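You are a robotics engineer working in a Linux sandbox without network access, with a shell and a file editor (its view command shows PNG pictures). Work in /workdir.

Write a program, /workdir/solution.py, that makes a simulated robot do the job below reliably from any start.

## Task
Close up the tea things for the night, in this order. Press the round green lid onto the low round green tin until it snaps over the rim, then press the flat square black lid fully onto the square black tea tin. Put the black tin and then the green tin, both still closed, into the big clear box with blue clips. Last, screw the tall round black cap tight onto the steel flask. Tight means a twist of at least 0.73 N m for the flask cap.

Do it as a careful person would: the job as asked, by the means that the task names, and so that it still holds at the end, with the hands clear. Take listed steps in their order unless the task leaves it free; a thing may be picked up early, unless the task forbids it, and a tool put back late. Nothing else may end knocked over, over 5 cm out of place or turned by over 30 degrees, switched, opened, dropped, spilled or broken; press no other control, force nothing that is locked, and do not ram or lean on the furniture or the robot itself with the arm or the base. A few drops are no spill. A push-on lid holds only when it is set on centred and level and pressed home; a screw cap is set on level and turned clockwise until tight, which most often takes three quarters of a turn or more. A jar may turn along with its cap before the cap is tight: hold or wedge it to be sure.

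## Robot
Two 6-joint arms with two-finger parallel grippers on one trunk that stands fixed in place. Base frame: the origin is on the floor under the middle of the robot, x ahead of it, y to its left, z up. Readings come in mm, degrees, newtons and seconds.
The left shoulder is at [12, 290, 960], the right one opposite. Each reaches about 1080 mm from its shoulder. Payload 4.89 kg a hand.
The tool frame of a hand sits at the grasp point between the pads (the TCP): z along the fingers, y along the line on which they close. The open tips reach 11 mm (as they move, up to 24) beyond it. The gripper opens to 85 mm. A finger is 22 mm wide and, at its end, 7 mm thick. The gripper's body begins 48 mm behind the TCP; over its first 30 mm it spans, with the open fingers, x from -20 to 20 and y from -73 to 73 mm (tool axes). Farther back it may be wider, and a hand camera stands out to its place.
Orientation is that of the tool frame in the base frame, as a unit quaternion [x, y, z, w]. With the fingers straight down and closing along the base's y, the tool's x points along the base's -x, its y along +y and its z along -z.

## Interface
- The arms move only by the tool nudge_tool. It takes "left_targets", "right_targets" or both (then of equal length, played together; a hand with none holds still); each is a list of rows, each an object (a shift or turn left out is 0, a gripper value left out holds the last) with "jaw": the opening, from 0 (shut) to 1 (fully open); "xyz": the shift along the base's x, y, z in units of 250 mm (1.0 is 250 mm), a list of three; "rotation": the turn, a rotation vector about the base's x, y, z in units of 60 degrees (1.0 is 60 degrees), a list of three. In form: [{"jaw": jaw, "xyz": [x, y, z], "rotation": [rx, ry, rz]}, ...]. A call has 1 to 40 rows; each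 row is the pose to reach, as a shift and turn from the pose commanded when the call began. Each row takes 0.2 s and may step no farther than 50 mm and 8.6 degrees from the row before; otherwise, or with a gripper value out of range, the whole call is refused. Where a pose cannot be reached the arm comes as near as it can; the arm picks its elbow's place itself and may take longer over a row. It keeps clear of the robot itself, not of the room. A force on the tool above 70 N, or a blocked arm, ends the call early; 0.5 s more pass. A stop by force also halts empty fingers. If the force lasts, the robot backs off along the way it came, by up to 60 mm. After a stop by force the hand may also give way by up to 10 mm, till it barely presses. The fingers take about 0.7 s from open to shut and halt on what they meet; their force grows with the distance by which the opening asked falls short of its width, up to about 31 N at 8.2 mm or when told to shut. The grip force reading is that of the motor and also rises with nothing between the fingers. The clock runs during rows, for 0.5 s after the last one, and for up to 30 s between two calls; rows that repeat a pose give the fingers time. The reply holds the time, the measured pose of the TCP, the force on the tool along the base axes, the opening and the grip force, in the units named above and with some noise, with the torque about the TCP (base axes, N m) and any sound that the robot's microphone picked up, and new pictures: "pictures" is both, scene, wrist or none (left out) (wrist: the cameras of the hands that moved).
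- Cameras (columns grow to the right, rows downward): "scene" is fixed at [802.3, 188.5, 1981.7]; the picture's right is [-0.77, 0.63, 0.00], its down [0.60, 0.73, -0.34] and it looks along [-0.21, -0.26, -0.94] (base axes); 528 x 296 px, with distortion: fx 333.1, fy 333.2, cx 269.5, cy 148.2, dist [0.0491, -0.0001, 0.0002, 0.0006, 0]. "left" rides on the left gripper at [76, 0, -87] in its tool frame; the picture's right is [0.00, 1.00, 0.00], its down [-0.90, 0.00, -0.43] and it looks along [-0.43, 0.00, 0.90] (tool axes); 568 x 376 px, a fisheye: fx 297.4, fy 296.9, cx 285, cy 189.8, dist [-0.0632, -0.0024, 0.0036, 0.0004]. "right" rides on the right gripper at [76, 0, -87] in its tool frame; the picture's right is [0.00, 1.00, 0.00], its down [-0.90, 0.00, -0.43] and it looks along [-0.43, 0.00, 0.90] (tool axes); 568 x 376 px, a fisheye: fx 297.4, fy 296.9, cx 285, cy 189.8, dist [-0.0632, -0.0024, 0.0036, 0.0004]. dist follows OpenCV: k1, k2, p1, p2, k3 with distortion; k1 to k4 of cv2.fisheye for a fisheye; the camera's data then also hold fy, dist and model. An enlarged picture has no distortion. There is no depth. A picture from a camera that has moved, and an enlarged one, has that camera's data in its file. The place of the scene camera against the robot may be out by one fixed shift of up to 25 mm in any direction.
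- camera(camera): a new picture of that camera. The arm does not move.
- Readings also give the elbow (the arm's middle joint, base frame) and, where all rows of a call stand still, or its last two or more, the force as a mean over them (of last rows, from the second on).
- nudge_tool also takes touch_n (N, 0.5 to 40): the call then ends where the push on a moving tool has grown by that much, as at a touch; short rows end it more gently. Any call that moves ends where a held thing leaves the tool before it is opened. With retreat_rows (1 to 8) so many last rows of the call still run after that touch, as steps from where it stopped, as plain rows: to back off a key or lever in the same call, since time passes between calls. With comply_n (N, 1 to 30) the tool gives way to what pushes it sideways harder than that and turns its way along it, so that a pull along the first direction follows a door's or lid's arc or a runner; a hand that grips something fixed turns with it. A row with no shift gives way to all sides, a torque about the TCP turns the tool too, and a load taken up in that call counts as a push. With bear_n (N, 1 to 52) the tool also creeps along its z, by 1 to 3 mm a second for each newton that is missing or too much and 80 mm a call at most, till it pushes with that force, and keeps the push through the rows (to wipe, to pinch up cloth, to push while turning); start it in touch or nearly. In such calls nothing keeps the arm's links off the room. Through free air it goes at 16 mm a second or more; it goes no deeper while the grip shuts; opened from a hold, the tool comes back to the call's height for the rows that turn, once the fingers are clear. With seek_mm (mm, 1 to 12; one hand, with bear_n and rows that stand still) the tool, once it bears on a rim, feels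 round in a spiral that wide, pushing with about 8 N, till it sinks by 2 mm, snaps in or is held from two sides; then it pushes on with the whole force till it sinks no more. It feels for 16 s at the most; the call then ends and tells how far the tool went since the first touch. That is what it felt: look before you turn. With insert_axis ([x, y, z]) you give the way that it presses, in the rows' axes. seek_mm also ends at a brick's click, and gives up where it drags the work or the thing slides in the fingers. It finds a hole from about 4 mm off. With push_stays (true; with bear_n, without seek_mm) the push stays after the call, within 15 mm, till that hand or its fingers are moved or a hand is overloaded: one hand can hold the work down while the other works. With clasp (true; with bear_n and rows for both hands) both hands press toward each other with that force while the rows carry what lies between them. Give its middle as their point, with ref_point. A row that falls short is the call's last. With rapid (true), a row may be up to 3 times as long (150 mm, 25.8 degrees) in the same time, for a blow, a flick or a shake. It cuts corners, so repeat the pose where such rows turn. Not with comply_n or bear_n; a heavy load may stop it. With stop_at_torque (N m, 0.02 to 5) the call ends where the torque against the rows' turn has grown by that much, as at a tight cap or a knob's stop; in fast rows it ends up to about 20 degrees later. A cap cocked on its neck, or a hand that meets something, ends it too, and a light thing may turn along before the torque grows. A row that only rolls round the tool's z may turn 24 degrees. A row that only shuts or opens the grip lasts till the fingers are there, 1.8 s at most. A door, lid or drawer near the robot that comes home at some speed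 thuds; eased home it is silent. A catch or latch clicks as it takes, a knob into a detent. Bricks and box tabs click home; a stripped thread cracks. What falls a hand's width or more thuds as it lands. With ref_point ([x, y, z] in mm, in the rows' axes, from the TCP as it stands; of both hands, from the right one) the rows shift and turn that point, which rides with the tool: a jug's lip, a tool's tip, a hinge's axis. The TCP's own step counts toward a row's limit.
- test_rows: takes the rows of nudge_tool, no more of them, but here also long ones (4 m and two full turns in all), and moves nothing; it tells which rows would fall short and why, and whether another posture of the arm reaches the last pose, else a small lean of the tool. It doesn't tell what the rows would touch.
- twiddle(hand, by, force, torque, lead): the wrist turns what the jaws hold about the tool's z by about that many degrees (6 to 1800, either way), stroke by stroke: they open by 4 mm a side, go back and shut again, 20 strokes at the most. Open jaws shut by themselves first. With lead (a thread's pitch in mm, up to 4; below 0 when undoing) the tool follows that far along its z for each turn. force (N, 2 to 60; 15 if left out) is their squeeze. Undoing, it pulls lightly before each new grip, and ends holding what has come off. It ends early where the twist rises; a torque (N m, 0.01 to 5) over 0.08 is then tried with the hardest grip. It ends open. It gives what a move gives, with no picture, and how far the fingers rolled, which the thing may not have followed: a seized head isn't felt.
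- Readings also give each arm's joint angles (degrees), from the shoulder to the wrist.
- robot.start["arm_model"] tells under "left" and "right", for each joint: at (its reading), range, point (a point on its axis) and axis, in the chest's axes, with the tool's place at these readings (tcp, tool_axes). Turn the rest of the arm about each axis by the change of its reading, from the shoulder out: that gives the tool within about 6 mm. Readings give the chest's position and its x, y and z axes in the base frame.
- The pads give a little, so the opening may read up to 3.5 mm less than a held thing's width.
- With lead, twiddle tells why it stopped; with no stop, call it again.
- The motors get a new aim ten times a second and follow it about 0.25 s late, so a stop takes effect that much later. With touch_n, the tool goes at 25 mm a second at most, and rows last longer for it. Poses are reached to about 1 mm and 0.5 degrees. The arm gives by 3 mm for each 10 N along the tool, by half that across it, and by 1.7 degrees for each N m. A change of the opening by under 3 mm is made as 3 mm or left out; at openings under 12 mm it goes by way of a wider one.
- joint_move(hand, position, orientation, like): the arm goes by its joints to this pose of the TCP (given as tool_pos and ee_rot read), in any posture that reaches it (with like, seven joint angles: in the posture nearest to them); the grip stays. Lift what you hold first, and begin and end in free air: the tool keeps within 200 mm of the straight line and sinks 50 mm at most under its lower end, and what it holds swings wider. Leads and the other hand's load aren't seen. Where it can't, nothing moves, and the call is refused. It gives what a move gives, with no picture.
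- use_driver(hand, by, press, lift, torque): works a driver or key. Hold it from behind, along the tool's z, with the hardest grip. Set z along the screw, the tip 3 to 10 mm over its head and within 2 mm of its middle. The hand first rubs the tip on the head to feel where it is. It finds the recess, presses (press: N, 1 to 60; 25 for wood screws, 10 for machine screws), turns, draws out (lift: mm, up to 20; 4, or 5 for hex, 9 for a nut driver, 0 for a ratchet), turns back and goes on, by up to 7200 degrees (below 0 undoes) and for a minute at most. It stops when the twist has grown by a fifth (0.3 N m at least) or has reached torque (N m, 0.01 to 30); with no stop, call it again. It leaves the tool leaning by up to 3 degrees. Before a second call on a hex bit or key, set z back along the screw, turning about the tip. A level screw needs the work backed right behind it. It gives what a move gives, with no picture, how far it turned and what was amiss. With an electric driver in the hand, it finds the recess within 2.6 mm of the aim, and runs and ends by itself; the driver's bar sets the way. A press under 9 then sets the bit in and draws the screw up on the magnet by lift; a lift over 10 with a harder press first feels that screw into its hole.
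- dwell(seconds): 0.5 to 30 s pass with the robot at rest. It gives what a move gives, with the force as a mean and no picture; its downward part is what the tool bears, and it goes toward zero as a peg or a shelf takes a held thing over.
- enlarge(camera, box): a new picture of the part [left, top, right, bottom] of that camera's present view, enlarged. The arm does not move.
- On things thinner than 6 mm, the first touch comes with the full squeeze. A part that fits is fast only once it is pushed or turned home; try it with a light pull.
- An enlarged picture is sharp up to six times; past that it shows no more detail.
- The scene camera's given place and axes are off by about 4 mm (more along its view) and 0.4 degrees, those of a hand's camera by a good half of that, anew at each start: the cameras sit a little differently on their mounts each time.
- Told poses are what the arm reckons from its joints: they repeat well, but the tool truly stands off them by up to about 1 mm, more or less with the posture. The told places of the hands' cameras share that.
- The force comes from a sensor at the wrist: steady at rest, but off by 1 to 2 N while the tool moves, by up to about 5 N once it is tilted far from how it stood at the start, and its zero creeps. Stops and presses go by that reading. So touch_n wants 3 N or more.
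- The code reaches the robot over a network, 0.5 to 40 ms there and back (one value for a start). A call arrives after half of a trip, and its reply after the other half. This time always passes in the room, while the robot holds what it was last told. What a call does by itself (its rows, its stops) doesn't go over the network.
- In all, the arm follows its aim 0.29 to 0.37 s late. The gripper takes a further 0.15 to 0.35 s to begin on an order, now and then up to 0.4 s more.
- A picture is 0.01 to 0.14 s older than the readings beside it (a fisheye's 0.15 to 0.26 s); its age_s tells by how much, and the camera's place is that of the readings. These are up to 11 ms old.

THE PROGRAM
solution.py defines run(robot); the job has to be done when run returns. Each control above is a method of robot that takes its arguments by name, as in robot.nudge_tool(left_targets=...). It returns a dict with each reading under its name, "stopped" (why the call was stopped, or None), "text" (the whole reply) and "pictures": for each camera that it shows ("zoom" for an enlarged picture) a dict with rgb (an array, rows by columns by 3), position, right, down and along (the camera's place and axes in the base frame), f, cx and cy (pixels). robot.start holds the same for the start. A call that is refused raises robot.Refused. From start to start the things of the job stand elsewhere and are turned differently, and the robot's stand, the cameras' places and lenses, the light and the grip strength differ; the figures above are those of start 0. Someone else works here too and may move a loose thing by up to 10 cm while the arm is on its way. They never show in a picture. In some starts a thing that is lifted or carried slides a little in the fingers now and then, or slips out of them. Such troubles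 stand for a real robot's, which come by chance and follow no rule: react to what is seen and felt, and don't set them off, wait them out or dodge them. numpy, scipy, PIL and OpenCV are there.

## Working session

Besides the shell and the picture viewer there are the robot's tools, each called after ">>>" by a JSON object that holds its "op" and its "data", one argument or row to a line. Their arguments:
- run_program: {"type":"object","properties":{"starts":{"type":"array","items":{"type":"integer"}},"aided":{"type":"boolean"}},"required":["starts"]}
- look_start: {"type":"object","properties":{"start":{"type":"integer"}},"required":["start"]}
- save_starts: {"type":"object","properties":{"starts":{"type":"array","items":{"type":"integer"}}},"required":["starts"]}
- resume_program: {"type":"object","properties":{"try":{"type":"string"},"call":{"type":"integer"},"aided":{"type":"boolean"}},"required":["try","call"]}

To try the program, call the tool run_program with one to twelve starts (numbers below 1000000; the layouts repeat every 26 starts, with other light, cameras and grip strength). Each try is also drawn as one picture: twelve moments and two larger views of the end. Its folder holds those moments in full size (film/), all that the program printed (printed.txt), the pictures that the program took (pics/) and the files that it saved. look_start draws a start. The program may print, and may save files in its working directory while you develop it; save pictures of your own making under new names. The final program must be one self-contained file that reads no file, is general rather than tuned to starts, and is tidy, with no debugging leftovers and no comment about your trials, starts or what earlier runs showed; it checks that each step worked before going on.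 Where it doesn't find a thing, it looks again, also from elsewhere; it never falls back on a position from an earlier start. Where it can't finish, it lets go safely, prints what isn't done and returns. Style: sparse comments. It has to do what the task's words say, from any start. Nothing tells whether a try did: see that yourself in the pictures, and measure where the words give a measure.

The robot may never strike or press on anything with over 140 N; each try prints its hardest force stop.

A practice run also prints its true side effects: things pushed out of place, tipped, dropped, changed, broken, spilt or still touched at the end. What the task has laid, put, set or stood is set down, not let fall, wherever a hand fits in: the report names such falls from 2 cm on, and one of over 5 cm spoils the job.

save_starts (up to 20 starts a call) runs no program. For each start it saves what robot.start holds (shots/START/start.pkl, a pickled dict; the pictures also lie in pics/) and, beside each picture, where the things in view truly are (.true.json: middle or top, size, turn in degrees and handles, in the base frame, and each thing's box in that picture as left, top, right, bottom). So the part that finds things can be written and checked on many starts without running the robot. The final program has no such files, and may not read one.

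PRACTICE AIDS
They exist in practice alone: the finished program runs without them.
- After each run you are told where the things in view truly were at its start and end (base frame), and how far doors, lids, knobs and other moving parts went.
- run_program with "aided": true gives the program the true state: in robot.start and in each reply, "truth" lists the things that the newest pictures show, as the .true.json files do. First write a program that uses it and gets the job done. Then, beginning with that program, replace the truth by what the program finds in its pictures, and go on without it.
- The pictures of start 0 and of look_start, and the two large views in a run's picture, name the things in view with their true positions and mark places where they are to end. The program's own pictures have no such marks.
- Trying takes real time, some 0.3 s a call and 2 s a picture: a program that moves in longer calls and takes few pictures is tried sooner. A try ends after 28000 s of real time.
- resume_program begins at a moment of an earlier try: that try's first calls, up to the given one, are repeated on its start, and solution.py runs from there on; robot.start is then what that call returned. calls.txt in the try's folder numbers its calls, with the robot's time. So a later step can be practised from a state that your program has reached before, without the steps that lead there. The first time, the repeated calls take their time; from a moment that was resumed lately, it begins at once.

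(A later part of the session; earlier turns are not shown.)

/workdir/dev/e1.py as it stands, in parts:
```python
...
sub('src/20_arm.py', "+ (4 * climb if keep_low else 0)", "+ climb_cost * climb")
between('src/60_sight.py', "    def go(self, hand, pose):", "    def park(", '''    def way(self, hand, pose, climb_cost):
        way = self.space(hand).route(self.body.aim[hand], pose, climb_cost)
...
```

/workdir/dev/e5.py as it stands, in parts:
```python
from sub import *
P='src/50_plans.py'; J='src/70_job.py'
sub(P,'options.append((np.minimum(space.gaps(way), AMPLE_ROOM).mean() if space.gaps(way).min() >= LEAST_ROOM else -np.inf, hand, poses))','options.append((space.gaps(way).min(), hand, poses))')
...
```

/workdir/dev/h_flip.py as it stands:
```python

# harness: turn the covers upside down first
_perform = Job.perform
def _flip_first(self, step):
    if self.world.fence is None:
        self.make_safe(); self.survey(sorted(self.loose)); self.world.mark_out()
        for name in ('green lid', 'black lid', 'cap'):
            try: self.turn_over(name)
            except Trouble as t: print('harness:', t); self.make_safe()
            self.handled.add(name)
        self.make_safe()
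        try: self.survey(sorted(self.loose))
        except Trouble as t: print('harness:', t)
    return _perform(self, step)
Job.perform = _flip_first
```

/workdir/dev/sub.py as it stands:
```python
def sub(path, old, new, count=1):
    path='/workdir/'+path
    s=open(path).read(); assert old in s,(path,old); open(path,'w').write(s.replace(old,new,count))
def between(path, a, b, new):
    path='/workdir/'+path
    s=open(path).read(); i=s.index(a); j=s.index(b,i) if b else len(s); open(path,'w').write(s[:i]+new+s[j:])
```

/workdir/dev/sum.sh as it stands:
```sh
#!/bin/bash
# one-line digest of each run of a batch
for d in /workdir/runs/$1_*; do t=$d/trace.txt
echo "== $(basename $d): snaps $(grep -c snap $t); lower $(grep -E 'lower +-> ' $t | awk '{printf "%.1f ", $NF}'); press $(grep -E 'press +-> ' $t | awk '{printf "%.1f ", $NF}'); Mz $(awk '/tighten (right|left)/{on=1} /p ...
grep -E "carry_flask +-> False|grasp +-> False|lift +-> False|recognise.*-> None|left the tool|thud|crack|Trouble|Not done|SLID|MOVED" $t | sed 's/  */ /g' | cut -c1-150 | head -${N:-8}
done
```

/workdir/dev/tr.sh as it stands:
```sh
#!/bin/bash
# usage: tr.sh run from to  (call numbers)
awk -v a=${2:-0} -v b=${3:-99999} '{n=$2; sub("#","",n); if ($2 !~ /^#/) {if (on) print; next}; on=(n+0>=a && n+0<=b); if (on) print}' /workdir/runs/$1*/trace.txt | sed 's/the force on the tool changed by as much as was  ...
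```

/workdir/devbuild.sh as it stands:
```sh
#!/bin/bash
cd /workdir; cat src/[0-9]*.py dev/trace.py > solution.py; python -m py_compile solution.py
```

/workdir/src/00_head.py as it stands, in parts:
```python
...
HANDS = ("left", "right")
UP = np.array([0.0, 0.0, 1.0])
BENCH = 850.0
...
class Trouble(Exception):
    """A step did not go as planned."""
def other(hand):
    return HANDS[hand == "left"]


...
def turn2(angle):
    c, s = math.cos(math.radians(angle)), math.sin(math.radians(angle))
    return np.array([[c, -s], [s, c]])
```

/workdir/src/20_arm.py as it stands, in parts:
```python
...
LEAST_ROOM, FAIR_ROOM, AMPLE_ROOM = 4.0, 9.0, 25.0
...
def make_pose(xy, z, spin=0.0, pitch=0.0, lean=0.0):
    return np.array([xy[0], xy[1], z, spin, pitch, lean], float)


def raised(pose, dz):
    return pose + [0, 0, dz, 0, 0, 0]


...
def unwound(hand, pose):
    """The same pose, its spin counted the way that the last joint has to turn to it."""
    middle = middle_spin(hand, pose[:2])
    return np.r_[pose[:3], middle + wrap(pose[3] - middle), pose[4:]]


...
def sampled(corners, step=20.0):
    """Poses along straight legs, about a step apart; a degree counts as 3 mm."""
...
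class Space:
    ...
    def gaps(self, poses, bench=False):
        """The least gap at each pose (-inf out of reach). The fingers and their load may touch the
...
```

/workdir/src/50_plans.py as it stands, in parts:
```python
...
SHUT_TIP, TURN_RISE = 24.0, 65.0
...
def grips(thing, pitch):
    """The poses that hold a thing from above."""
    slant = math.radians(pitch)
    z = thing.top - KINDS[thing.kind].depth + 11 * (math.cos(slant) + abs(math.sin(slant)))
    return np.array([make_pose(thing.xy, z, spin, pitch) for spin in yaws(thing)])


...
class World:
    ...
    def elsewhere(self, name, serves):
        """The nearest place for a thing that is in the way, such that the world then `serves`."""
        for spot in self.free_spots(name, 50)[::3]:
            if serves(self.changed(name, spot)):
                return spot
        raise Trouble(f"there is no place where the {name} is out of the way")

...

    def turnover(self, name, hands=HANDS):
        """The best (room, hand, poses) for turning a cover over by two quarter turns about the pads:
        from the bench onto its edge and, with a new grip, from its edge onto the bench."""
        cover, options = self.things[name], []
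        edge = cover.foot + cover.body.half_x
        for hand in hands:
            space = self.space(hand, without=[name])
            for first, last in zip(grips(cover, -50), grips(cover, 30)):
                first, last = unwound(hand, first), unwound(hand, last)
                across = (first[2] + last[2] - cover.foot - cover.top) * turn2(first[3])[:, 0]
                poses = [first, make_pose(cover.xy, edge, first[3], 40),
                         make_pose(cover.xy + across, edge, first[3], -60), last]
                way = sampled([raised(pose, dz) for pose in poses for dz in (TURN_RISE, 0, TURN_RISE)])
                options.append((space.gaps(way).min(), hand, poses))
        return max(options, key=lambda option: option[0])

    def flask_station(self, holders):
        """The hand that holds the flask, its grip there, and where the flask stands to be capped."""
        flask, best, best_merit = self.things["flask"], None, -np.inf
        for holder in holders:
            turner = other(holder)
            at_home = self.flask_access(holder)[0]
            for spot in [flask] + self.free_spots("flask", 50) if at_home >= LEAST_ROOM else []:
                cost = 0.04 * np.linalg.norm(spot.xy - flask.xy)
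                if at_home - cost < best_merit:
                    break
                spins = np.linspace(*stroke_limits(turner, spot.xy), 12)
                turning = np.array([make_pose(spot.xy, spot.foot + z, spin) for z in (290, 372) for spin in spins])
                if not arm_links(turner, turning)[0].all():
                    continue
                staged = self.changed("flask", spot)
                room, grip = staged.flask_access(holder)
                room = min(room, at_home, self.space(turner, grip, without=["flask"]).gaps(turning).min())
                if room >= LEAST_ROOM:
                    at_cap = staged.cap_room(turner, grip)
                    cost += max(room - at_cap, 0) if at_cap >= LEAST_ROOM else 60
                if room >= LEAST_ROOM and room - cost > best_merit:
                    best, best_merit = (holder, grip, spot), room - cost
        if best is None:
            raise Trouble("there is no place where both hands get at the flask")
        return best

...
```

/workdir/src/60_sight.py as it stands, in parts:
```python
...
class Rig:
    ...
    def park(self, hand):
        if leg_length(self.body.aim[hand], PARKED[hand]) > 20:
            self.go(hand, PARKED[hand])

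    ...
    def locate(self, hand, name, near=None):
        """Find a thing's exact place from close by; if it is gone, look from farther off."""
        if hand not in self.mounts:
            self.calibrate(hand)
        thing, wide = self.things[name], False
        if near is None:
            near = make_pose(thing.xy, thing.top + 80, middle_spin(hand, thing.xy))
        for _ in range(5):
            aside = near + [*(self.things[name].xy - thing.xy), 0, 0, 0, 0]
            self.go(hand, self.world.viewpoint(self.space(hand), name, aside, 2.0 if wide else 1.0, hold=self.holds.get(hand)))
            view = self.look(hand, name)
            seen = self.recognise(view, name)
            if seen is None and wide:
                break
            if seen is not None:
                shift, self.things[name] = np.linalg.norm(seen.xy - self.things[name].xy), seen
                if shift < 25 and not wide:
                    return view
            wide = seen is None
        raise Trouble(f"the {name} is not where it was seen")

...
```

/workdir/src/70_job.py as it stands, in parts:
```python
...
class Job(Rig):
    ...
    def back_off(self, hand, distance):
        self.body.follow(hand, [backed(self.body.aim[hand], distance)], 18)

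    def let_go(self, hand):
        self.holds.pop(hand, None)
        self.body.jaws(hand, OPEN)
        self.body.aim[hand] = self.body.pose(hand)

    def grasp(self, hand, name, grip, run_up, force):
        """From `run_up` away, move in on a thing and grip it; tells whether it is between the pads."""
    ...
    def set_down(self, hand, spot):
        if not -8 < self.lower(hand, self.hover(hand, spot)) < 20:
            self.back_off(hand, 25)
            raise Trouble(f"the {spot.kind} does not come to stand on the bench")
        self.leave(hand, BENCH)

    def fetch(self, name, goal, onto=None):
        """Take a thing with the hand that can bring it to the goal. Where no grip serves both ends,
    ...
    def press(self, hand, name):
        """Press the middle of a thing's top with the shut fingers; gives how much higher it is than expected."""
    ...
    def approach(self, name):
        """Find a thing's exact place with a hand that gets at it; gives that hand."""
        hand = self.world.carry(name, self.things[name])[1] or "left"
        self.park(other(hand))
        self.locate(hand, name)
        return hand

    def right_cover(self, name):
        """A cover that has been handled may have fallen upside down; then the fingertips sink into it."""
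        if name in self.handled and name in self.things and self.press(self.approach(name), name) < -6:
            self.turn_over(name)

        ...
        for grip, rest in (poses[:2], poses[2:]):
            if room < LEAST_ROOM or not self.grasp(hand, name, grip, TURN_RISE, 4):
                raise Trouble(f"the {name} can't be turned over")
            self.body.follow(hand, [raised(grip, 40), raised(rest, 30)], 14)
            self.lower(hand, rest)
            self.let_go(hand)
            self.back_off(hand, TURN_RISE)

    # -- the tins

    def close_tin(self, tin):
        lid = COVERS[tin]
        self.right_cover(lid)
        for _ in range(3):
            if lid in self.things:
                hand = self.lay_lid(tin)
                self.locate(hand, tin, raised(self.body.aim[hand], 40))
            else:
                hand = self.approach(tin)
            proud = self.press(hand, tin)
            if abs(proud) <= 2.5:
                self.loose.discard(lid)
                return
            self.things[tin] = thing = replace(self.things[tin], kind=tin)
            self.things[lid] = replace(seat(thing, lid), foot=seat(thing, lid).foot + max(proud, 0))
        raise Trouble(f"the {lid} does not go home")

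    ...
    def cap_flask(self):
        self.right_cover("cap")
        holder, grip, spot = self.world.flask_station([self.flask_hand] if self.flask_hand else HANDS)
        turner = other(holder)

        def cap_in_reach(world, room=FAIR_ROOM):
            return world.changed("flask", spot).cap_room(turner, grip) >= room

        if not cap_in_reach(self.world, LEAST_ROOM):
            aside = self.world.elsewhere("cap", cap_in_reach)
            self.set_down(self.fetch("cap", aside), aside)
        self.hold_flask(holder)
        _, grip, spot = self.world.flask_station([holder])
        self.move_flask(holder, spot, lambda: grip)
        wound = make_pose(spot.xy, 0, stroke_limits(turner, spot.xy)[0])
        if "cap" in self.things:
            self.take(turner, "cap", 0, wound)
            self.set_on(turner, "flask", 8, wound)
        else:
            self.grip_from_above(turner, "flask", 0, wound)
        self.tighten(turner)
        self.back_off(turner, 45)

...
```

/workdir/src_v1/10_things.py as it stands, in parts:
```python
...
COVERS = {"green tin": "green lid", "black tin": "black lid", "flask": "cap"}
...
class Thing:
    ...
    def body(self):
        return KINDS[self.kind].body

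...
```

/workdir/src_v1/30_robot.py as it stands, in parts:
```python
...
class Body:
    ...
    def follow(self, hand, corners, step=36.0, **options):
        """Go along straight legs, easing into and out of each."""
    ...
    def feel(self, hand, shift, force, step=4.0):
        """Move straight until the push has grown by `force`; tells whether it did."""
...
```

```bash
cd /workdir/dev; cat > e50.py <<'EOF'
from sub import sub, between
between('src/50_plans.py', '    def turnover(self', '    def flask_station(self', '''    def turnover(self, name, hands=HANDS):
        """The best (room, hand, grip, rest) for swinging an upturned lid about the pads until it stands
        on its edge and leans over."""
        lid, options = self.things[name], []
        off_centre, pitch, height = (4, 54, 42) if lid.body.round else (20, 59, 54)
        for hand in hands:
            space = self.space(hand, without=[name])
            for grip in grips(lid, -57):
                xy = lid.xy + off_centre * turn2(grip[3])[:, 0]
                grip = unwound(hand, np.r_[xy, grip[2:]])
                rest = make_pose(xy, BENCH + height, grip[3], pitch)
                way = sampled([raised(pose, dz) for pose in (grip, rest) for dz in (TURN_RISE, 0, TURN_RISE)])
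                options.append((space.gaps(way).min(), hand, grip, rest))
        return max(options, key=lambda option: option[0])

''')
between('src/70_job.py', '    def right_cover(self', '    # -- the tins', '')
sub('src/70_job.py', '''    def close_tin(self, tin):
        lid = COVERS[tin]
        self.right_cover(lid)
''', '''    def upturned(self, lid):
        """A lid that has been handled may have fallen upside down; then the fingertips sink into it."""
        return lid in self.handled and lid in self.things and self.press(self.approach(lid), lid) < -6

    def turn_over(self, lid):
        if self.world.turnover(lid)[0] < LEAST_ROOM:
            spot = self.world.elsewhere(lid, lambda world: world.turnover(lid)[0] > LEAST_ROOM + 1)
            self.set_down(self.fetch(lid, spot), spot)
        hand = self.world.turnover(lid)[1]
        self.park(other(hand))
        self.locate(hand, lid)
        room, _, grip, rest = self.world.turnover(lid, [hand])
        if room < LEAST_ROOM or not self.grasp(hand, lid, grip, TURN_RISE, 4):
            raise Trouble(f"the {lid} can't be turned over")
        self.body.follow(hand, [raised(grip, 55), raised(rest, 25)], 14)
        self.body.feel(hand, -25 * UP, 3, 2.0)
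        self.let_go(hand)
        self.back_off(hand, TURN_RISE)

    def close_tin(self, tin):
        lid = COVERS[tin]
        if self.upturned(lid):
            self.turn_over(lid)
            if self.upturned(lid):
                raise Trouble(f"the {lid} lies upside down")
''')
sub('src/70_job.py', '''        self.right_cover("cap")
''', '')
sub('src/60_sight.py', '''            if seen is None and wide:
                break
            if seen is not None:
''', '''            if seen is None and wide:
                break
            if seen is None:
                near = make_pose(near, near[2], near[3] + 70)
            else:
''')
sub('dev/h_flip.py', "('green lid', 'black lid', 'cap')", "('green lid', 'black lid')")
EOF
python e50.py; cd ..; sed -n 1,200p dev/trace.py; grep -n "def upturned" -B12 -A32 src/70_job.py
```

```text
# ---- development trace (not part of the final program)
import pickle as _pickle, time as _time
_LOG, _DEPTH = [], [0]
_NAMES = {'green tin': 'matcha tin', 'black tin': 'tea tin', 'flask': 'steel flask', 'green lid': 'matcha tin lid', 'black lid': 'lid', 'cap': 'flask cap', 'box': 'clip box'}
def _fmt(a):
    if isinstance(a, Thing): return f'{a.kind}({a.x:.1f},{a.y:.1f},y{a.yaw:.1f},f{a.foot:.1f})'
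    if isinstance(a, np.ndarray): return str(np.round(a, 1).tolist()) if a.size < 10 else '[..]'
    if isinstance(a, (float, np.floating)): return f'{a:.2f}'
    if isinstance(a, (tuple, list)): return '(' + ','.join(_fmt(x) for x in a) + ')' if len(a) < 9 else '[..]'
    if isinstance(a, dict): return '{' + ', '.join(_fmt(v) for v in a.values()) + '}'
    if isinstance(a, (View, Hold, Floor)): return type(a).__name__
    return 'f' if callable(a) else str(a)
_STATE = {'t': 0.0, 'n': 0}
def _say(text): print(f"{_STATE['t']:6.1f} #{_STATE['n']:<4d}" + '  ' * _DEPTH[0] + text)
def _trace(cls, name, enter=True, result=True):
    raw = cls.__dict__[name]; f = raw.__func__ if isinstance(raw, staticmethod) else raw
    def g(*a, **k):
        args = ' '.join(_fmt(x) for x in a[0 if isinstance(raw, staticmethod) else 1:])
        if enter: _say(f'{name} {args}')
        _DEPTH[0] += enter
        try: r = f(*a, **k)
        finally: _DEPTH[0] -= enter
        if result and (r is not None or not enter): _say(f'{name} {"" if enter else args} -> {_fmt(r)}')
        return r
    setattr(cls, name, staticmethod(g) if isinstance(raw, staticmethod) else g)
for _n in list(Job.__dict__):
    if not _n.startswith('_') and _n not in ('perform', 'back_off', 'let_go'): _trace(Job, _n)
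for _n in ('survey', 'calibrate', 'study_box'): _trace(Rig, _n)
for _n in ('identify', 'recognise'): _trace(Rig, _n, enter=False)
_trace(Body, 'weight', enter=False)
for _n in ('box_spot', 'flask_station', 'relay'): _trace(World, _n, enter=False)
_fit = fit_outline
def fit_outline(views, kind, place, start, *a, **k):
    p, q = _fit(views, kind, place, start, *a, **k)
    if kind != 'box' and (q > 0.5 or start[0] == 0 or start[0] > 100): _say(f'. fit {kind} {np.round(p, 2).tolist()} q{q:.2f}')
    return p, q
_refine = refine
def refine(views, thing, *a, **k):
    t, q = _refine(views, thing, *a, **k)
    if t.kind == 'box': _say(f'. fit {_fmt(t)} q{q:.2f}')
    return t, q
_call = Body.call
def _traced_call(self, name, **args):
    r = _call(self, name, **args)
    _STATE['n'] += 1; _STATE['t'] = r.get('t', _STATE['t'])
    hand = 'left' if 'left_targets' in args else 'right'
    if name == 'camera':
        h = args['camera']; p = r['pictures'][h]
        job = _STATE['job']
        _LOG.append(dict(n=_STATE['n'], hand=h, pic={**p, 'rgb': None}, png=cv2.imencode('.png', p['rgb'])[1], pose=self.pose(h), width=self.width(h), mount=job.mounts.get(h),
                         things={k: vars(v) for k, v in job.things.items()}, truth=r.get('truth'),
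                         hold=None if h not in job.holds else dict(name=job.holds[h].name, origin=vars(job.holds[h].origin), turn=job.holds[h].turn, middle=job.holds[h].middle)))
        tr = [f"{k}{t['centre']}y{t['yaw']}t{t['tilt']}" for k, v in _NAMES.items() for t in r.get('truth') or [] if t['name'] == v and np.hypot(*(np.array(t['centre'][:2]) - self.pose(h)[:2])) < 130]
        _say(f'. pic{len(_LOG) - 1} {h} at {_fmt(self.pose(h))} ' + ' '.join(tr))
    elif name == 'nudge_tool' and (r['stopped'] or r.get('heard') or any(k in args for k in ('touch_n', 'bear_n')) or 'jaw' in args[hand + '_targets'][0] or _STATE.get('all')):
        _say(f". {hand} {_fmt(self.pose(hand))} w{r[hand + '_grip_width']} g{r[hand + '_finger_force']} F{r[hand + '_ft_force']} Mz{r[hand + '_moment'][2]} {r.get('heard') or ''} {(r['stopped'] or '').split(';')[0][10:]}")
    return r
Body.call = _traced_call
_check = Rig.check_hold
def _traced_check(hold, pose, view):
    before = hold.middle.copy(); _check(hold, pose, view)
    if np.linalg.norm(hold.middle - before) > 2.5: _say(f'SLID {hold.name} {_fmt(hold.middle - before)} tilt {np.degrees(np.arccos(min(1, hold.turn[:, 2] @ hold.as_gripped[0][:, 2]))):.1f}')
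Rig.check_hold = staticmethod(_traced_check)
_rec = Rig.recognise
def _traced_rec(self, view, name):
    r = _rec(self, view, name)
    if r is not None and np.linalg.norm(r.xy - self.things[name].xy) > 15: _say(f'MOVED {name} {np.linalg.norm(r.xy - self.things[name].xy):.0f}')
    return r
Rig.recognise = _traced_rec
_init = Job.__init__
def _traced_init(self, robot):
    _init(self, robot); _STATE['job'] = self
Job.__init__ = _traced_init
_tighten = Job.tighten
def _traced_tighten(self, *a):
    _STATE['all'] = True
    try: return _tighten(self, *a)
    finally: _STATE['all'] = False
Job.tighten = _traced_tighten
ATTEMPTS = 3
_run = run
def run(robot):
    import sys
    out = sys.stdout
    class Tee:
        def __init__(s): s.f = open('trace.txt', 'w'); s.line = ''
        def write(s, t):
            s.f.write(t); s.line += t
            if s.line.endswith('\n'):
                if ' #' not in s.line[:9]: out.write(f"[{_STATE['t']:.0f}s #{_STATE['n']}] " + s.line)
                s.line = ''
        def flush(s): s.f.flush(); out.flush()
    sys.stdout = Tee()
    try: _run(robot)
    finally:
        print(f'cpu {_time.process_time():.0f}s pictures {len(_LOG)}')
        sys.stdout.flush(); sys.stdout = out
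        _pickle.dump(_LOG, open('log.pkl', 'wb'))
163-        body.jaws(hand, OPEN)
164-        return proud
165-
166-    def approach(self, name):
167-        """Find a thing's exact place with a hand that gets at it; gives that hand."""
168-        hand = self.world.carry(name, self.things[name])[1] or "left"
169-        self.park(other(hand))
170-        self.locate(hand, name)
171-        return hand
172-
173-    # -- the tins
174-
175:    def upturned(self, lid):
176-        """A lid that has been handled may have fallen upside down; then the fingertips sink into it."""
177-        return lid in self.handled and lid in self.things and self.press(self.approach(lid), lid) < -6
178-
179-    def turn_over(self, lid):
180-        if self.world.turnover(lid)[0] < LEAST_ROOM:
181-            spot = self.world.elsewhere(lid, lambda world: world.turnover(lid)[0] > LEAST_ROOM + 1)
182-            self.set_down(self.fetch(lid, spot), spot)
183-        hand = self.world.turnover(lid)[1]
184-        self.park(other(hand))
185-        self.locate(hand, lid)
186-        room, _, grip, rest = self.world.turnover(lid, [hand])
187-        if room < LEAST_ROOM or not self.grasp(hand, lid, grip, TURN_RISE, 4):
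188-            raise Trouble(f"the {lid} can't be turned over")
189-        self.body.follow(hand, [raised(grip, 55), raised(rest, 25)], 14)
190-        self.body.feel(hand, -25 * UP, 3, 2.0)
191-        self.let_go(hand)
192-        self.back_off(hand, TURN_RISE)
193-
194-    def close_tin(self, tin):
195-        lid = COVERS[tin]
196-        if self.upturned(lid):
197-            self.turn_over(lid)
198-            if self.upturned(lid):
199-                raise Trouble(f"the {lid} lies upside down")
200-        for _ in range(3):
201-            if lid in self.things:
202-                hand = self.lay_lid(tin)
203-                self.locate(hand, tin, raised(self.body.aim[hand], 40))
204-            else:
205-                hand = self.approach(tin)
206-            proud = self.press(hand, tin)
207-            if abs(proud) <= 2.5:
```

```bash
cd /workdir; ./devbuild.sh; cat dev/h_flip.py >> solution.py; python -m py_compile solution.py && echo ok
```

```text
ok
```

>>> {"op": "run_program", "data": {
  "starts": [1,4,9,14],
  "aided": true
}}

```text
start 1: the program ran to its end; ended at 717 s after 337 calls; force stops 0; side effects: none; picture: runs/025_start1/film.png
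truly, at the start (base frame, mm): matcha tin middle [516.0, 189.0, 872.0], turned -163.0 degrees; tea tin middle [773.0, 457.0, 906.0], turned -29.0 degrees; clip box middle [696.0, -300.0, 900.0], turned -90.0 degrees; steel flask middle [837.0, 8.0, 990.0], turned 176.0 degrees; lid middle [550.0, 320.0, 859.0], turned -90.0 degrees; matcha tin lid middle [500.0, 10.0, 856.0], turned -90.0 degrees
truly, at the end (base frame, mm): matcha tin middle [704.0, -326.0, 883.0], turned -103.0 degrees; tea tin middle [612.0, -256.0, 910.0], turned -90.0 degrees; clip box middle [696.0, -300.0, 900.0], turned -90.0 degrees; steel flask middle [834.0, 8.0, 990.0], turned 172.0 degrees
truly, parts that move: left box clip turns from 0 (shut) to 198 (open) degrees: 196.7 at the start, 196.7 to 196.7 on the way, 196.7 at the end; right box clip turns from 0 (shut) to 198 (open) degrees: 196.7 at the start, 196.7 to 196.7 on the way, 196.7 at the end; middle bench drawer slides from 0 (shut) to 340 (open) mm: 0 at the start, 0 to 0 on the way, 0 at the end; left bench drawer slides from 0 (shut) to 340 (open) mm: 0 at the start, 0 to 0 on the way, 0 at the end
[93s #37] harness: the left arm was stopped in row 25 (left hand): the held thing left the tool; the commanded pose is now the measured one
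[717s #337] Done.
[717s #337] cpu 32s pictures 52

start 4: the program ran to its end; ended at 785 s after 378 calls; force stops 0; side effects: none; picture: runs/025_start4/film.png
truly, at the start (base frame, mm): matcha tin middle [568.0, 69.0, 872.0], turned 169.0 degrees; tea tin middle [785.0, 203.0, 906.0], turned 172.0 degrees; clip box middle [596.0, -300.0, 900.0], turned -90.0 degrees; steel flask middle [916.0, -68.0, 990.0], turned 98.0 degrees; left box clip middle [600.0, -187.0, 922.0], turned to 196.7 degrees (shut 0.0, open 198.0); flask cap middle [550.0, -70.0, 873.0], turned -90.0 degrees; matcha tin lid middle [400.0, 10.0, 856.0], turned -90.0 degrees; lid middle [450.0, 320.0, 859.0], turned -90.0 degrees; china spoon middle [528.0, -336.0, 859.0], turned 178.0 degrees; right box clip middle [600.0, -414.0, 922.0], turned to 196.7 degrees (shut 0.0, open 198.0); paper-wrapped straw middle [622.0, -299.0, 857.0], turned 0.0 degrees
truly, at the end (base frame, mm): matcha tin middle [604.0, -324.0, 883.0], turned -116.0 degrees; tea tin middle [510.0, -254.0, 910.0], turned 90.0 degrees; clip box middle [596.0, -300.0, 900.0], turned -90.0 degrees; steel flask middle [916.0, -69.0, 990.0], turned 82.0 degrees; whisk tube lid middle [450.0, 850.0, 949.0], turned -90.0 degrees
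truly, parts that move: left box clip turns from 0 (shut) to 198 (open) degrees: 196.7 at the start, 196.7 to 196.7 on the way, 196.7 at the end; right box clip turns from 0 (shut) to 198 (open) degrees: 196.7 at the start, 196.7 to 196.7 on the way, 196.7 at the end
[785s #378] Done.
[785s #378] cpu 32s pictures 53

start 9: the program ran to its end; ended at 759 s after 362 calls; force stops 0; side effects: none; picture: runs/025_start9/film.png
truly, at the start (base frame, mm): matcha tin middle [590.0, 214.0, 872.0], turned 123.0 degrees; tea tin middle [857.0, 186.0, 906.0], turned -143.0 degrees; clip box middle [596.0, -300.0, 900.0], turned -90.0 degrees; steel flask middle [885.0, 27.0, 990.0], turned -24.0 degrees; lid middle [450.0, 320.0, 859.0], turned -90.0 degrees; matcha tin lid middle [400.0, 10.0, 856.0], turned -90.0 degrees
truly, at the end (base frame, mm): matcha tin middle [605.0, -324.0, 883.0], turned -177.0 degrees; tea tin middle [512.0, -258.0, 910.0], turned -90.0 degrees; clip box middle [596.0, -300.0, 900.0], turned -90.0 degrees; steel flask middle [883.0, 27.0, 990.0], turned -31.0 degrees
truly, parts that move: left box clip turns from 0 (shut) to 198 (open) degrees: 196.7 at the start, 196.7 to 196.7 on the way, 196.7 at the end; right box clip turns from 0 (shut) to 198 (open) degrees: 196.7 at the start, 196.7 to 196.7 on the way, 196.7 at the end; middle bench drawer slides from 0 (shut) to 340 (open) mm: 0 at the start, 0 to 0 on the way, 0 at the end
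[759s #362] Done.
[759s #362] cpu 32s pictures 53

start 14: the program ran to its end; ended at 650 s after 311 calls; force stops 0; side effects: none; picture: runs/025_start14/film.png
truly, at the start (base frame, mm): matcha tin middle [434.0, 247.0, 872.0], turned 174.0 degrees; tea tin middle [848.0, 342.0, 906.0], turned -10.0 degrees; clip box middle [696.0, -250.0, 900.0], turned -90.0 degrees; steel flask middle [643.0, 230.0, 990.0], turned -151.0 degrees
truly, at the end (base frame, mm): matcha tin middle [709.0, -273.0, 883.0], turned -127.0 degrees; tea tin middle [609.0, -204.0, 910.0], turned -89.0 degrees; clip box middle [696.0, -250.0, 900.0], turned -90.0 degrees; steel flask middle [643.0, 230.0, 990.0], turned -150.0 degrees
truly, parts that move: left box clip turns from 0 (shut) to 198 (open) degrees: 196.7 at the start, 196.7 to 196.7 on the way, 196.7 at the end; right box clip turns from 0 (shut) to 198 (open) degrees: 196.7 at the start, 196.7 to 196.7 on the way, 196.7 at the end; middle bench drawer slides from 0 (shut) to 340 (open) mm: 0 at the start, 0 to 0 on the way, 0 at the end; left bench drawer slides from 0 (shut) to 340 (open) mm: 0 at the start, 0 to 0 on the way, 0 at the end
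[111s #44] harness: the black lid can't be turned over
[650s #311] Done.
[650s #311] cpu 33s pictures 51
```

```bash
cd /workdir; dev/sum.sh 025; for s in 1 4 9 14; do echo "--- $s"; grep -E "turn_over|upturned|press +->|harness" runs/025_start$s/trace.txt | sed 's/  */ /g' | cut -c1-140; done; dev/tr.sh 025_start1 20 45; dev/tr.sh 025_start14 35 50
```

```text
== 025_start1: snaps 2; lower 1.0 0.4 0.3 7.2 19.8 3.7 ; press -0.8 -1.0 -15.7 -1.3 0.4 ; Mz 1.02
 93.0 #37 . left [504.5, 9.5, 919.6, -0.1, 3.7, -0.1] w48.6 g2.4 F[-0.4, -0.3, 0.1] Mz-0.02 row 25 (left hand): the held thing left the tool
harness: the left arm was stopped in row 25 (left hand): the held thing left the tool; the commanded pose is now the measured one
 355.2 #151 SLID black lid [0.0, 0.0, 10.1] tilt 0.0
== 025_start14: snaps 2; lower 0.7 1.7 0.8 7.3 4.3 ; press -9.3 0.7 0.3 0.5 2.5 ; Mz 1.08
== 025_start4: snaps 2; lower 1.1 1.9 0.4 7.2 2.6 ; press -9.4 0.5 0.4 -14.9 0.1 0.9 ; Mz 1.0
 240.4 #95 MOVED green lid 22
 385.9 #168 SLID black lid [-0.0, -0.0, 3.3] tilt 0.0
 388.2 #170 SLID black lid [0.0, 0.0, -3.3] tilt 0.0
 480.8 #214 SLID black tin [0.0, -0.0, 3.3] tilt 0.0
 483.9 #216 SLID black tin [-0.0, 0.0, -3.3] tilt 0.0
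== 025_start9: snaps 2; lower 1.0 1.4 -3.7 6.8 4.1 ; press -10.3 0.1 -0.2 -15.2 -0.1 0.1 ; Mz 1.07
 348.4 #147 MOVED black lid 15
 476.6 #210 SLID black tin [-0.0, -0.0, 4.3] tilt 0.0
--- 1
 44.9 #18 turn_over green lid
harness: the left arm was stopped in row 25 (left hand): the held thing left the tool; the commanded pose is now the measured one
 101.7 #40 turn_over black lid
 172.2 #67 upturned green lid
 196.7 #76 press -> -0.80
 196.7 #76 upturned -> False
 238.0 #99 press -> -1.00
 238.0 #99 upturned black lid
 255.1 #107 press -> -15.70
 255.1 #107 upturned -> True
 255.1 #107 turn_over black lid
 287.4 #121 upturned black lid
 328.5 #138 press -> -1.26
 328.5 #138 upturned -> False
 390.4 #171 press -> 0.40
--- 4
 44.1 #18 turn_over green lid
 102.0 #40 turn_over black lid
 179.8 #71 upturned green lid
 203.9 #79 press -> -9.40
 203.9 #79 upturned -> True
 203.9 #79 turn_over green lid
 236.6 #93 upturned green lid
 253.0 #101 press -> 0.50
 253.0 #101 upturned -> False
 300.4 #129 press -> 0.40
 300.4 #129 upturned black lid
 317.1 #137 press -> -14.90
 317.1 #137 upturned -> True
 317.1 #137 turn_over black lid
 349.1 #148 upturned black lid
 367.0 #156 press -> 0.10
 367.0 #156 upturned -> False
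 420.4 #188 press -> 0.90
--- 9
 43.9 #18 turn_over green lid
 97.1 #36 turn_over black lid
 171.5 #64 upturned green lid
 196.2 #72 press -> -10.30
 196.2 #72 upturned -> True
 196.2 #72 turn_over green lid
 225.9 #84 upturned green lid
 242.4 #92 press -> 0.10
 242.4 #92 upturned -> False
 293.3 #123 press -> -0.20
 293.3 #123 upturned black lid
 309.9 #131 press -> -15.20
 309.9 #131 upturned -> True
 309.9 #131 turn_over black lid
 343.2 #145 upturned black lid
 360.9 #153 press -> -0.10
 360.9 #153 upturned -> False
 411.4 #182 press -> 0.10
--- 14
 43.4 #18 turn_over green lid
 105.2 #42 turn_over black lid
harness: the black lid can't be turned over
 152.1 #61 upturned green lid
 176.5 #70 press -> -9.30
 176.5 #70 upturned -> True
 176.5 #70 turn_over green lid
 209.8 #83 upturned green lid
 228.9 #92 press -> 0.70
 228.9 #92 upturned -> False
 273.5 #119 press -> 0.30
 273.5 #119 upturned black lid
 288.5 #127 press -> 0.50
 288.5 #127 upturned -> False
 335.7 #155 press -> 2.50
 56.8 #21 . pic6 left at [542.9, 177.8, 971.5, -12.5, 0.0, -0.3] green tin[516.0, 189.0, 872.0]y-163.0t0
 56.8 #21 . fit green tin [518.22, 187.91, 894.86, 0.0] q0.88
 56.8 #21 recognise View green tin -> green tin(518.2,187.9,y0.0,f850.0)
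 61.0 #23 . pic7 left at [522.5, 223.4, 1003.3, 82.7, 12.0, -0.0] green tin[516.0, 189.0, 872.0]y-163.0t0 black lid[550.0, 320.0, 859.0]y-90.0t0
 65.6 #25 . pic8 left at [550.8, 180.8, 1067.5, -12.5, -12.1, -0.1] green tin[516.0, 189.0, 872.0]y-163.0t0
 69.8 #27 . pic9 left at [510.1, 162.2, 971.7, -107.4, -0.0, 0.0] green tin[516.0, 189.0, 872.0]y-163.0t0
 69.8 #27 . fit green tin [516.94, 188.55, 0.0, -0.1, -0.03, 0.0, -0.36, 1.37, -0.44] q0.92
 73.3 #29 . pic10 left at [521.4, -7.5, 940.2, -30.5, -0.3, -0.1] green lid[500.0, 10.0, 856.0]y-90.0t0
 73.3 #29 . fit green lid [500.45, 9.39, 862.21, -0.0] q1.00
 73.3 #29 recognise View green lid -> green lid(500.5,9.4,y0.0,f850.0)
 73.3 #29 grasp left green lid [504.5, 9.4, 867.2, 0.0, -57.0, 0.0] 65.00 4
 85.6 #35 . left [504.6, 8.8, 867.8, -0.3, -57.3, -0.3] w85.0 g0.0 F[-1.5, -0.8, 2.3] Mz-0.09 
 87.7 #36 . left [504.7, 8.7, 868.1, -0.4, -57.3, -0.2] w79.1 g26.6 F[-1.5, -0.6, 2.2] Mz-0.07 
 87.7 #36 grasp -> True
 93.0 #37 . left [504.5, 9.5, 919.6, -0.1, 3.7, -0.1] w48.6 g2.4 F[-0.4, -0.3, 0.1] Mz-0.02 row 25: the held thing left the tool
harness: the left arm was stopped in row 25: the held thing left the tool; the commanded pose is now the measured one
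 93.0 #37 make_safe 
 95.3 #38 . left [504.6, 9.1, 919.4, -0.1, 3.7, 0.0] w85.0 g0.1 F[-0.1, -0.2, 0.3] Mz-0.02 
 101.7 #40 turn_over black lid
 105.4 #42 . pic11 left at [573.7, 316.6, 945.4, 3.2, 0.1, -0.0] black lid[550.0, 320.0, 859.0]y-90.0t0
 105.4 #42 . fit black lid [550.65, 319.19, 867.39, 0.01] q1.00
 105.4 #42 recognise View black lid -> black lid(550.6,319.2,y0.0,f850.0)
 105.4 #42 grasp left black lid [570.6, 319.2, 867.2, 0.0, -57.0, 0.0] 65.00 4
 112.5 #44 . left [570.6, 319.4, 867.5, 0.3, -56.8, 0.3] w85.0 g0.0 F[-1.5, -1.1, 1.7] Mz-0.12 
 114.2 #45 . left [570.9, 319.3, 867.8, 0.2, -57.1, 0.1] w81.5 g26.8 F[-1.4, -0.6, 1.6] Mz-0.05 
 114.2 #45 grasp -> True
 55.1 #21 . pic6 left at [525.9, 51.9, 940.3, -25.4, 0.1, 0.1] green lid[500.0, 60.0, 856.0]y-90.0t0
 55.1 #21 . fit green lid [502.2, 58.19, 860.54, -0.0] q0.97
 55.1 #21 recognise View green lid -> green lid(502.2,58.2,y0.0,f850.0)
 59.3 #23 . pic7 left at [514.5, 91.4, 971.8, 69.8, 12.0, 0.0] green lid[500.0, 60.0, 856.0]y-90.0t0
 63.4 #25 . pic8 left at [499.8, 59.8, 1039.3, -25.4, 0.2, -0.1] green lid[500.0, 60.0, 856.0]y-90.0t0
 67.3 #27 . pic9 left at [488.7, 35.4, 940.5, -120.2, 0.2, 0.3] green lid[500.0, 60.0, 856.0]y-90.0t0
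 67.3 #27 . fit green lid [501.85, 60.36, -0.0, -0.06, -0.04, -0.09, -1.79, 0.3, 2.43] q0.97
 71.4 #29 . pic10 left at [526.0, 49.7, 940.2, -25.7, 0.2, -0.2] green lid[500.0, 60.0, 856.0]y-90.0t0
 71.4 #29 . fit green lid [501.96, 60.35, 862.32, 0.0] q0.98
 71.4 #29 recognise View green lid -> green lid(502.0,60.4,y-0.0,f850.0)
 71.4 #29 grasp left green lid [502.0, 64.4, 867.2, 90.0, -57.0, 0.0] 65.00 4
 86.9 #36 . left [501.8, 65.0, 868.0, 89.7, -57.3, -0.3] w85.2 g0.0 F[1.4, 1.0, -0.1] Mz-0.2 
 89.1 #37 . left [501.9, 65.0, 868.1, 90.1, -57.4, -0.1] w77.5 g33.8 F[1.6, 0.5, 3.1] Mz-0.23 
 89.1 #37 grasp -> True
 101.8 #40 . left [501.8, 64.1, 891.9, 90.2, 53.9, -0.4] w77.5 g33.4 F[0.6, -0.8, 0.9] Mz0.09 
 103.2 #41 . left [501.8, 64.1, 891.9, 90.2, 53.9, -0.4] w85.2 g0.1 F[0.7, -0.8, 1.1] Mz0.1 
 105.2 #42 turn_over black lid
 111.1 #44 . pic11 left at [575.9, 370.9, 945.4, 9.5, 0.2, 0.2] black lid[550.0, 370.0, 859.0]y-90.0t0
 111.1 #44 . fit black lid [551.34, 370.66, 867.43, 0.45] q0.97
 111.1 #44 recognise View black lid -> black lid(551.3,370.7,y0.4,f850.0)
harness: the black lid can't be turned over
 111.1 #44 make_safe 
 114.7 #45 make_safe 
 114.7 #45 survey (black lid,black tin,box,cap,flask,green lid,green tin)
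 86.9 #36 . left [501.8, 65.0, 868.0, 89.7, -57.3, -0.3] w85.2 g0.0 F[1.4, 1.0, -0.1] Mz-0.2 
 89.1 #37 . left [501.9, 65.0, 868.1, 90.1, -57.4, -0.1] w77.5 g33.8 F[1.6, 0.5, 3.1] Mz-0.23 
 89.1 #37 grasp -> True
 101.8 #40 . left [501.8, 64.1, 891.9, 90.2, 53.9, -0.4] w77.5 g33.4 F[0.6, -0.8, 0.9] Mz0.09 
 103.2 #41 . left [501.8, 64.1, 891.9, 90.2, 53.9, -0.4] w85.2 g0.1 F[0.7, -0.8, 1.1] Mz0.1 
 105.2 #42 turn_over black lid
 111.1 #44 . pic11 left at [575.9, 370.9, 945.4, 9.5, 0.2, 0.2] black lid[550.0, 370.0, 859.0]y-90.0t0
 111.1 #44 . fit black lid [551.34, 370.66, 867.43, 0.45] q0.97
 111.1 #44 recognise View black lid -> black lid(551.3,370.7,y0.4,f850.0)
harness: the black lid can't be turned over
 111.1 #44 make_safe 
 114.7 #45 make_safe 
 114.7 #45 survey (black lid,black tin,box,cap,flask,green lid,green tin)
 117.8 #47 . pic12 right at [429.9, -229.9, 1300.0, -0.2, -0.0, 0.2] 
 120.5 #49 . pic13 right at [680.3, -209.7, 1300.1, -0.3, 14.7, 0.1] box[696.0, -250.0, 900.0]y-90.0t0
```

```bash
cd /workdir; dev/tr.sh 025_start14 127 156; echo; grep -h -B4 "press  *-> " runs/02[2-5]_*/trace.txt | grep -B1 "press  *-> " | grep -v "^--" | sed 's/  */ /g' | awk '/press ->/{print p, $NF} !/press ->/{gsub(/[\[\],]/," "); p=$4" pitch "$9" z "$7}' | sort -k3,3g | awk '{printf "%s %s|", $3, $6} END{print ""}'
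```

```text
 288.5 #127 . left [550.9, 370.4, 911.2, 14.7, -0.3, -0.2] w85.2 g0.1 F[-0.3, 0.4, 0.0] Mz0.01 
 288.5 #127 press -> 0.50
 288.5 #127 upturned -> False
 288.5 #127 lay_lid black tin
 288.5 #127 fetch black lid black lid(850.0,345.0,y-9.0,f948.0) black tin
 288.5 #127 take left black lid 0
 288.5 #127 grip_from_above left black lid 0 None
 290.5 #129 . pic26 left at [577.6, 370.9, 944.2, 0.5, -0.2, 0.2] black lid[550.0, 370.0, 859.0]y-90.0t0
 290.5 #129 . fit black lid [551.44, 370.97, 867.42, 0.34] q1.00
 290.5 #129 recognise View black lid -> black lid(551.4,371.0,y0.3,f850.0)
 290.5 #129 grasp left black lid [551.4, 371.0, 863.0, 0.3, 0.0, 0.0] 28 4
 294.3 #131 . left [551.3, 371.1, 862.1, 0.5, -0.2, 0.2] w85.2 g0.0 F[0.1, 0.4, 0.8] Mz0.03 
 296.1 #132 . left [551.2, 370.7, 863.5, 0.3, -0.0, 0.0] w81.5 g33.6 F[-0.2, 0.6, 2.6] Mz0.0 
 296.1 #132 grasp -> True
 296.1 #132 lift left black lid 30
 298.1 #133 lift -> True
 298.1 #133 fetch -> left
 298.1 #133 set_on left black tin 5 [551.4, 371.0, 893.0, 0.3, 0.0, 0.0]
 302.4 #135 . pic27 left at [884.1, 339.3, 1071.6, -8.8, 11.9, 0.5] black tin[848.0, 342.0, 906.0]y-10.0t0 black lid[883.0, 338.0, 1066.0]y-99.0t12
 302.4 #135 . fit black lid [0.82, 0.0, -0.0, 0.14] q0.94
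 302.4 #135 . fit black lid [0.84, 0.0, -0.0, 0.14] q0.94
 302.4 #135 . fit black tin [849.85, 343.29, 962.45, -9.98] q0.99
 302.4 #135 recognise View black tin -> black tin(849.8,343.3,y-10.0,f850.0)
 302.4 #135 hover left black lid(849.8,343.3,y-10.0,f948.0) black tin [551.4, 371.0, 893.0, 0.3, 0.0, 0.0]
 304.7 #137 . pic28 left at [849.0, 343.5, 990.6, -9.6, -0.1, -0.0] black tin[848.0, 342.0, 906.0]y-10.0t0 black lid[847.0, 342.0, 986.0]y-100.0t0
 304.7 #137 . fit black lid [0.57, 0.0, -0.0, 0.02] q0.90
 304.7 #137 . fit black lid [0.59, 0.0, -0.0, 0.02] q0.90
 306.2 #138 hover -> [849.6, 343.3, 961.5, -10.0, -0.0, 0.0]
 306.2 #138 lower left [849.6, 343.3, 961.5, -10.0, 0.0, 0.0]
 311.5 #143 . left [850.0, 343.7, 981.1, -10.2, -0.1, -0.0] w81.5 g33.5 F[0.1, 0.8, 0.5] Mz0.02 
 315.8 #144 . left [850.0, 343.7, 963.2, -10.2, -0.1, -0.0] w81.5 g33.5 F[-0.2, 0.1, 1.2] Mz0.03 row 19: TOUCH
 315.8 #144 lower -> 1.70
 317.8 #145 . left [850.0, 343.6, 963.2, -10.2, -0.1, -0.0] w81.5 g33.9 F[0.0, -0.2, 1.5] Mz0.03 row 7: TOUCH
 317.8 #145 leave left
 319.2 #146 . left [850.0, 343.7, 963.2, -10.2, -0.1, -0.0] w85.2 g0.1 F[0.2, 0.1, 0.3] Mz0.03 snap 
 321.0 #147 lay_lid -> left
 322.7 #149 . pic29 left at [874.8, 338.6, 1043.3, -10.2, -0.1, -0.0] black tin[848.0, 342.0, 906.0]y-10.0t0 black lid[848.0, 342.0, 958.0]y-100.0t0
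 322.7 #149 . fit closed black tin [850.89, 343.69, 965.92, -10.42] q0.95
 322.7 #149 recognise View black tin -> closed black tin(850.9,343.7,y-10.4,f850.0)
 322.7 #149 press left black tin
 326.7 #151 . left [850.7, 343.9, 1009.7, -15.1, 0.1, 0.2] w0.0 g24.6 F[0.2, 0.6, 0.3] Mz0.01 
 329.1 #152 . left [850.6, 344.3, 992.6, -15.1, 0.1, 0.2] w0.0 g24.3 F[0.2, 0.6, 1.6] Mz0.02 row 9: TOUCH
 331.9 #153 . left [850.8, 344.4, 992.5, -15.1, 0.2, 0.3] w0.0 g23.7 F[0.5, 0.8, 4.1] Mz0.01 row 11: TOUCH
 335.7 #155 . left [850.6, 344.0, 1011.5, -15.1, 0.1, 0.2] w85.2 g0.0 F[-0.2, 0.0, -0.2] Mz0.0 
 335.7 #155 press -> 2.50
 335.7 #155 stow_tin black tin
 340.2 #156 study_box right
 340.2 #156 calibrate right

-0.3 -0.20|-0.3 0.40|-0.3 -15.70|-0.3 0.50|-0.3 -0.50|-0.3 -0.10|-0.2 -9.40|-0.2 -14.90|-0.2 -9.60|-0.2 -9.60|-0.2 -0.40|-0.2 -0.60|-0.2 -0.20|-0.1 0.20|-0.1 -10.70|-0.1 -10.30|-0.1 -9.20|-0.1 0.10|-0.1 0.70|-0.1 -0.30|-0.1 -1.00|-0.1 -0.20|-0.1 -0.30|-0.1 0.00|-0.1 -10.90|-0.1 -10.20|-0.0 0.00|-0.0 0.20|-0.0 0.60|-0.0 0.90|-0.0 0.90|-0.0 -15.20|-0.0 -9.20|-0.0 -0.10|-0.0 -0.10|-0.0 -0.20|-0.0 -0.50|-0.0 0.40|0.0 1.00|0.0 -0.80|0.0 -0.50|0.0 0.20|0.1 -0.40|0.1 -0.10|0.1 0.10|0.1 0.70|0.1 1.40|0.1 0.90|0.1 1.50|0.1 2.50|0.1 -10.30|0.1 -9.30|0.1 -9.30|0.1 0.10|0.1 -0.60|0.1 -0.60|0.1 -0.20|0.1 -0.20|0.2 0.10|0.2 -0.20|0.3 -0.10|0.3 0.00|0.3 0.10|0.3 1.20|0.3 -10.70|0.3 0.50|0.3 -10.30|0.3 -10.00|0.4 0.30|12.0 -1.26|
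```

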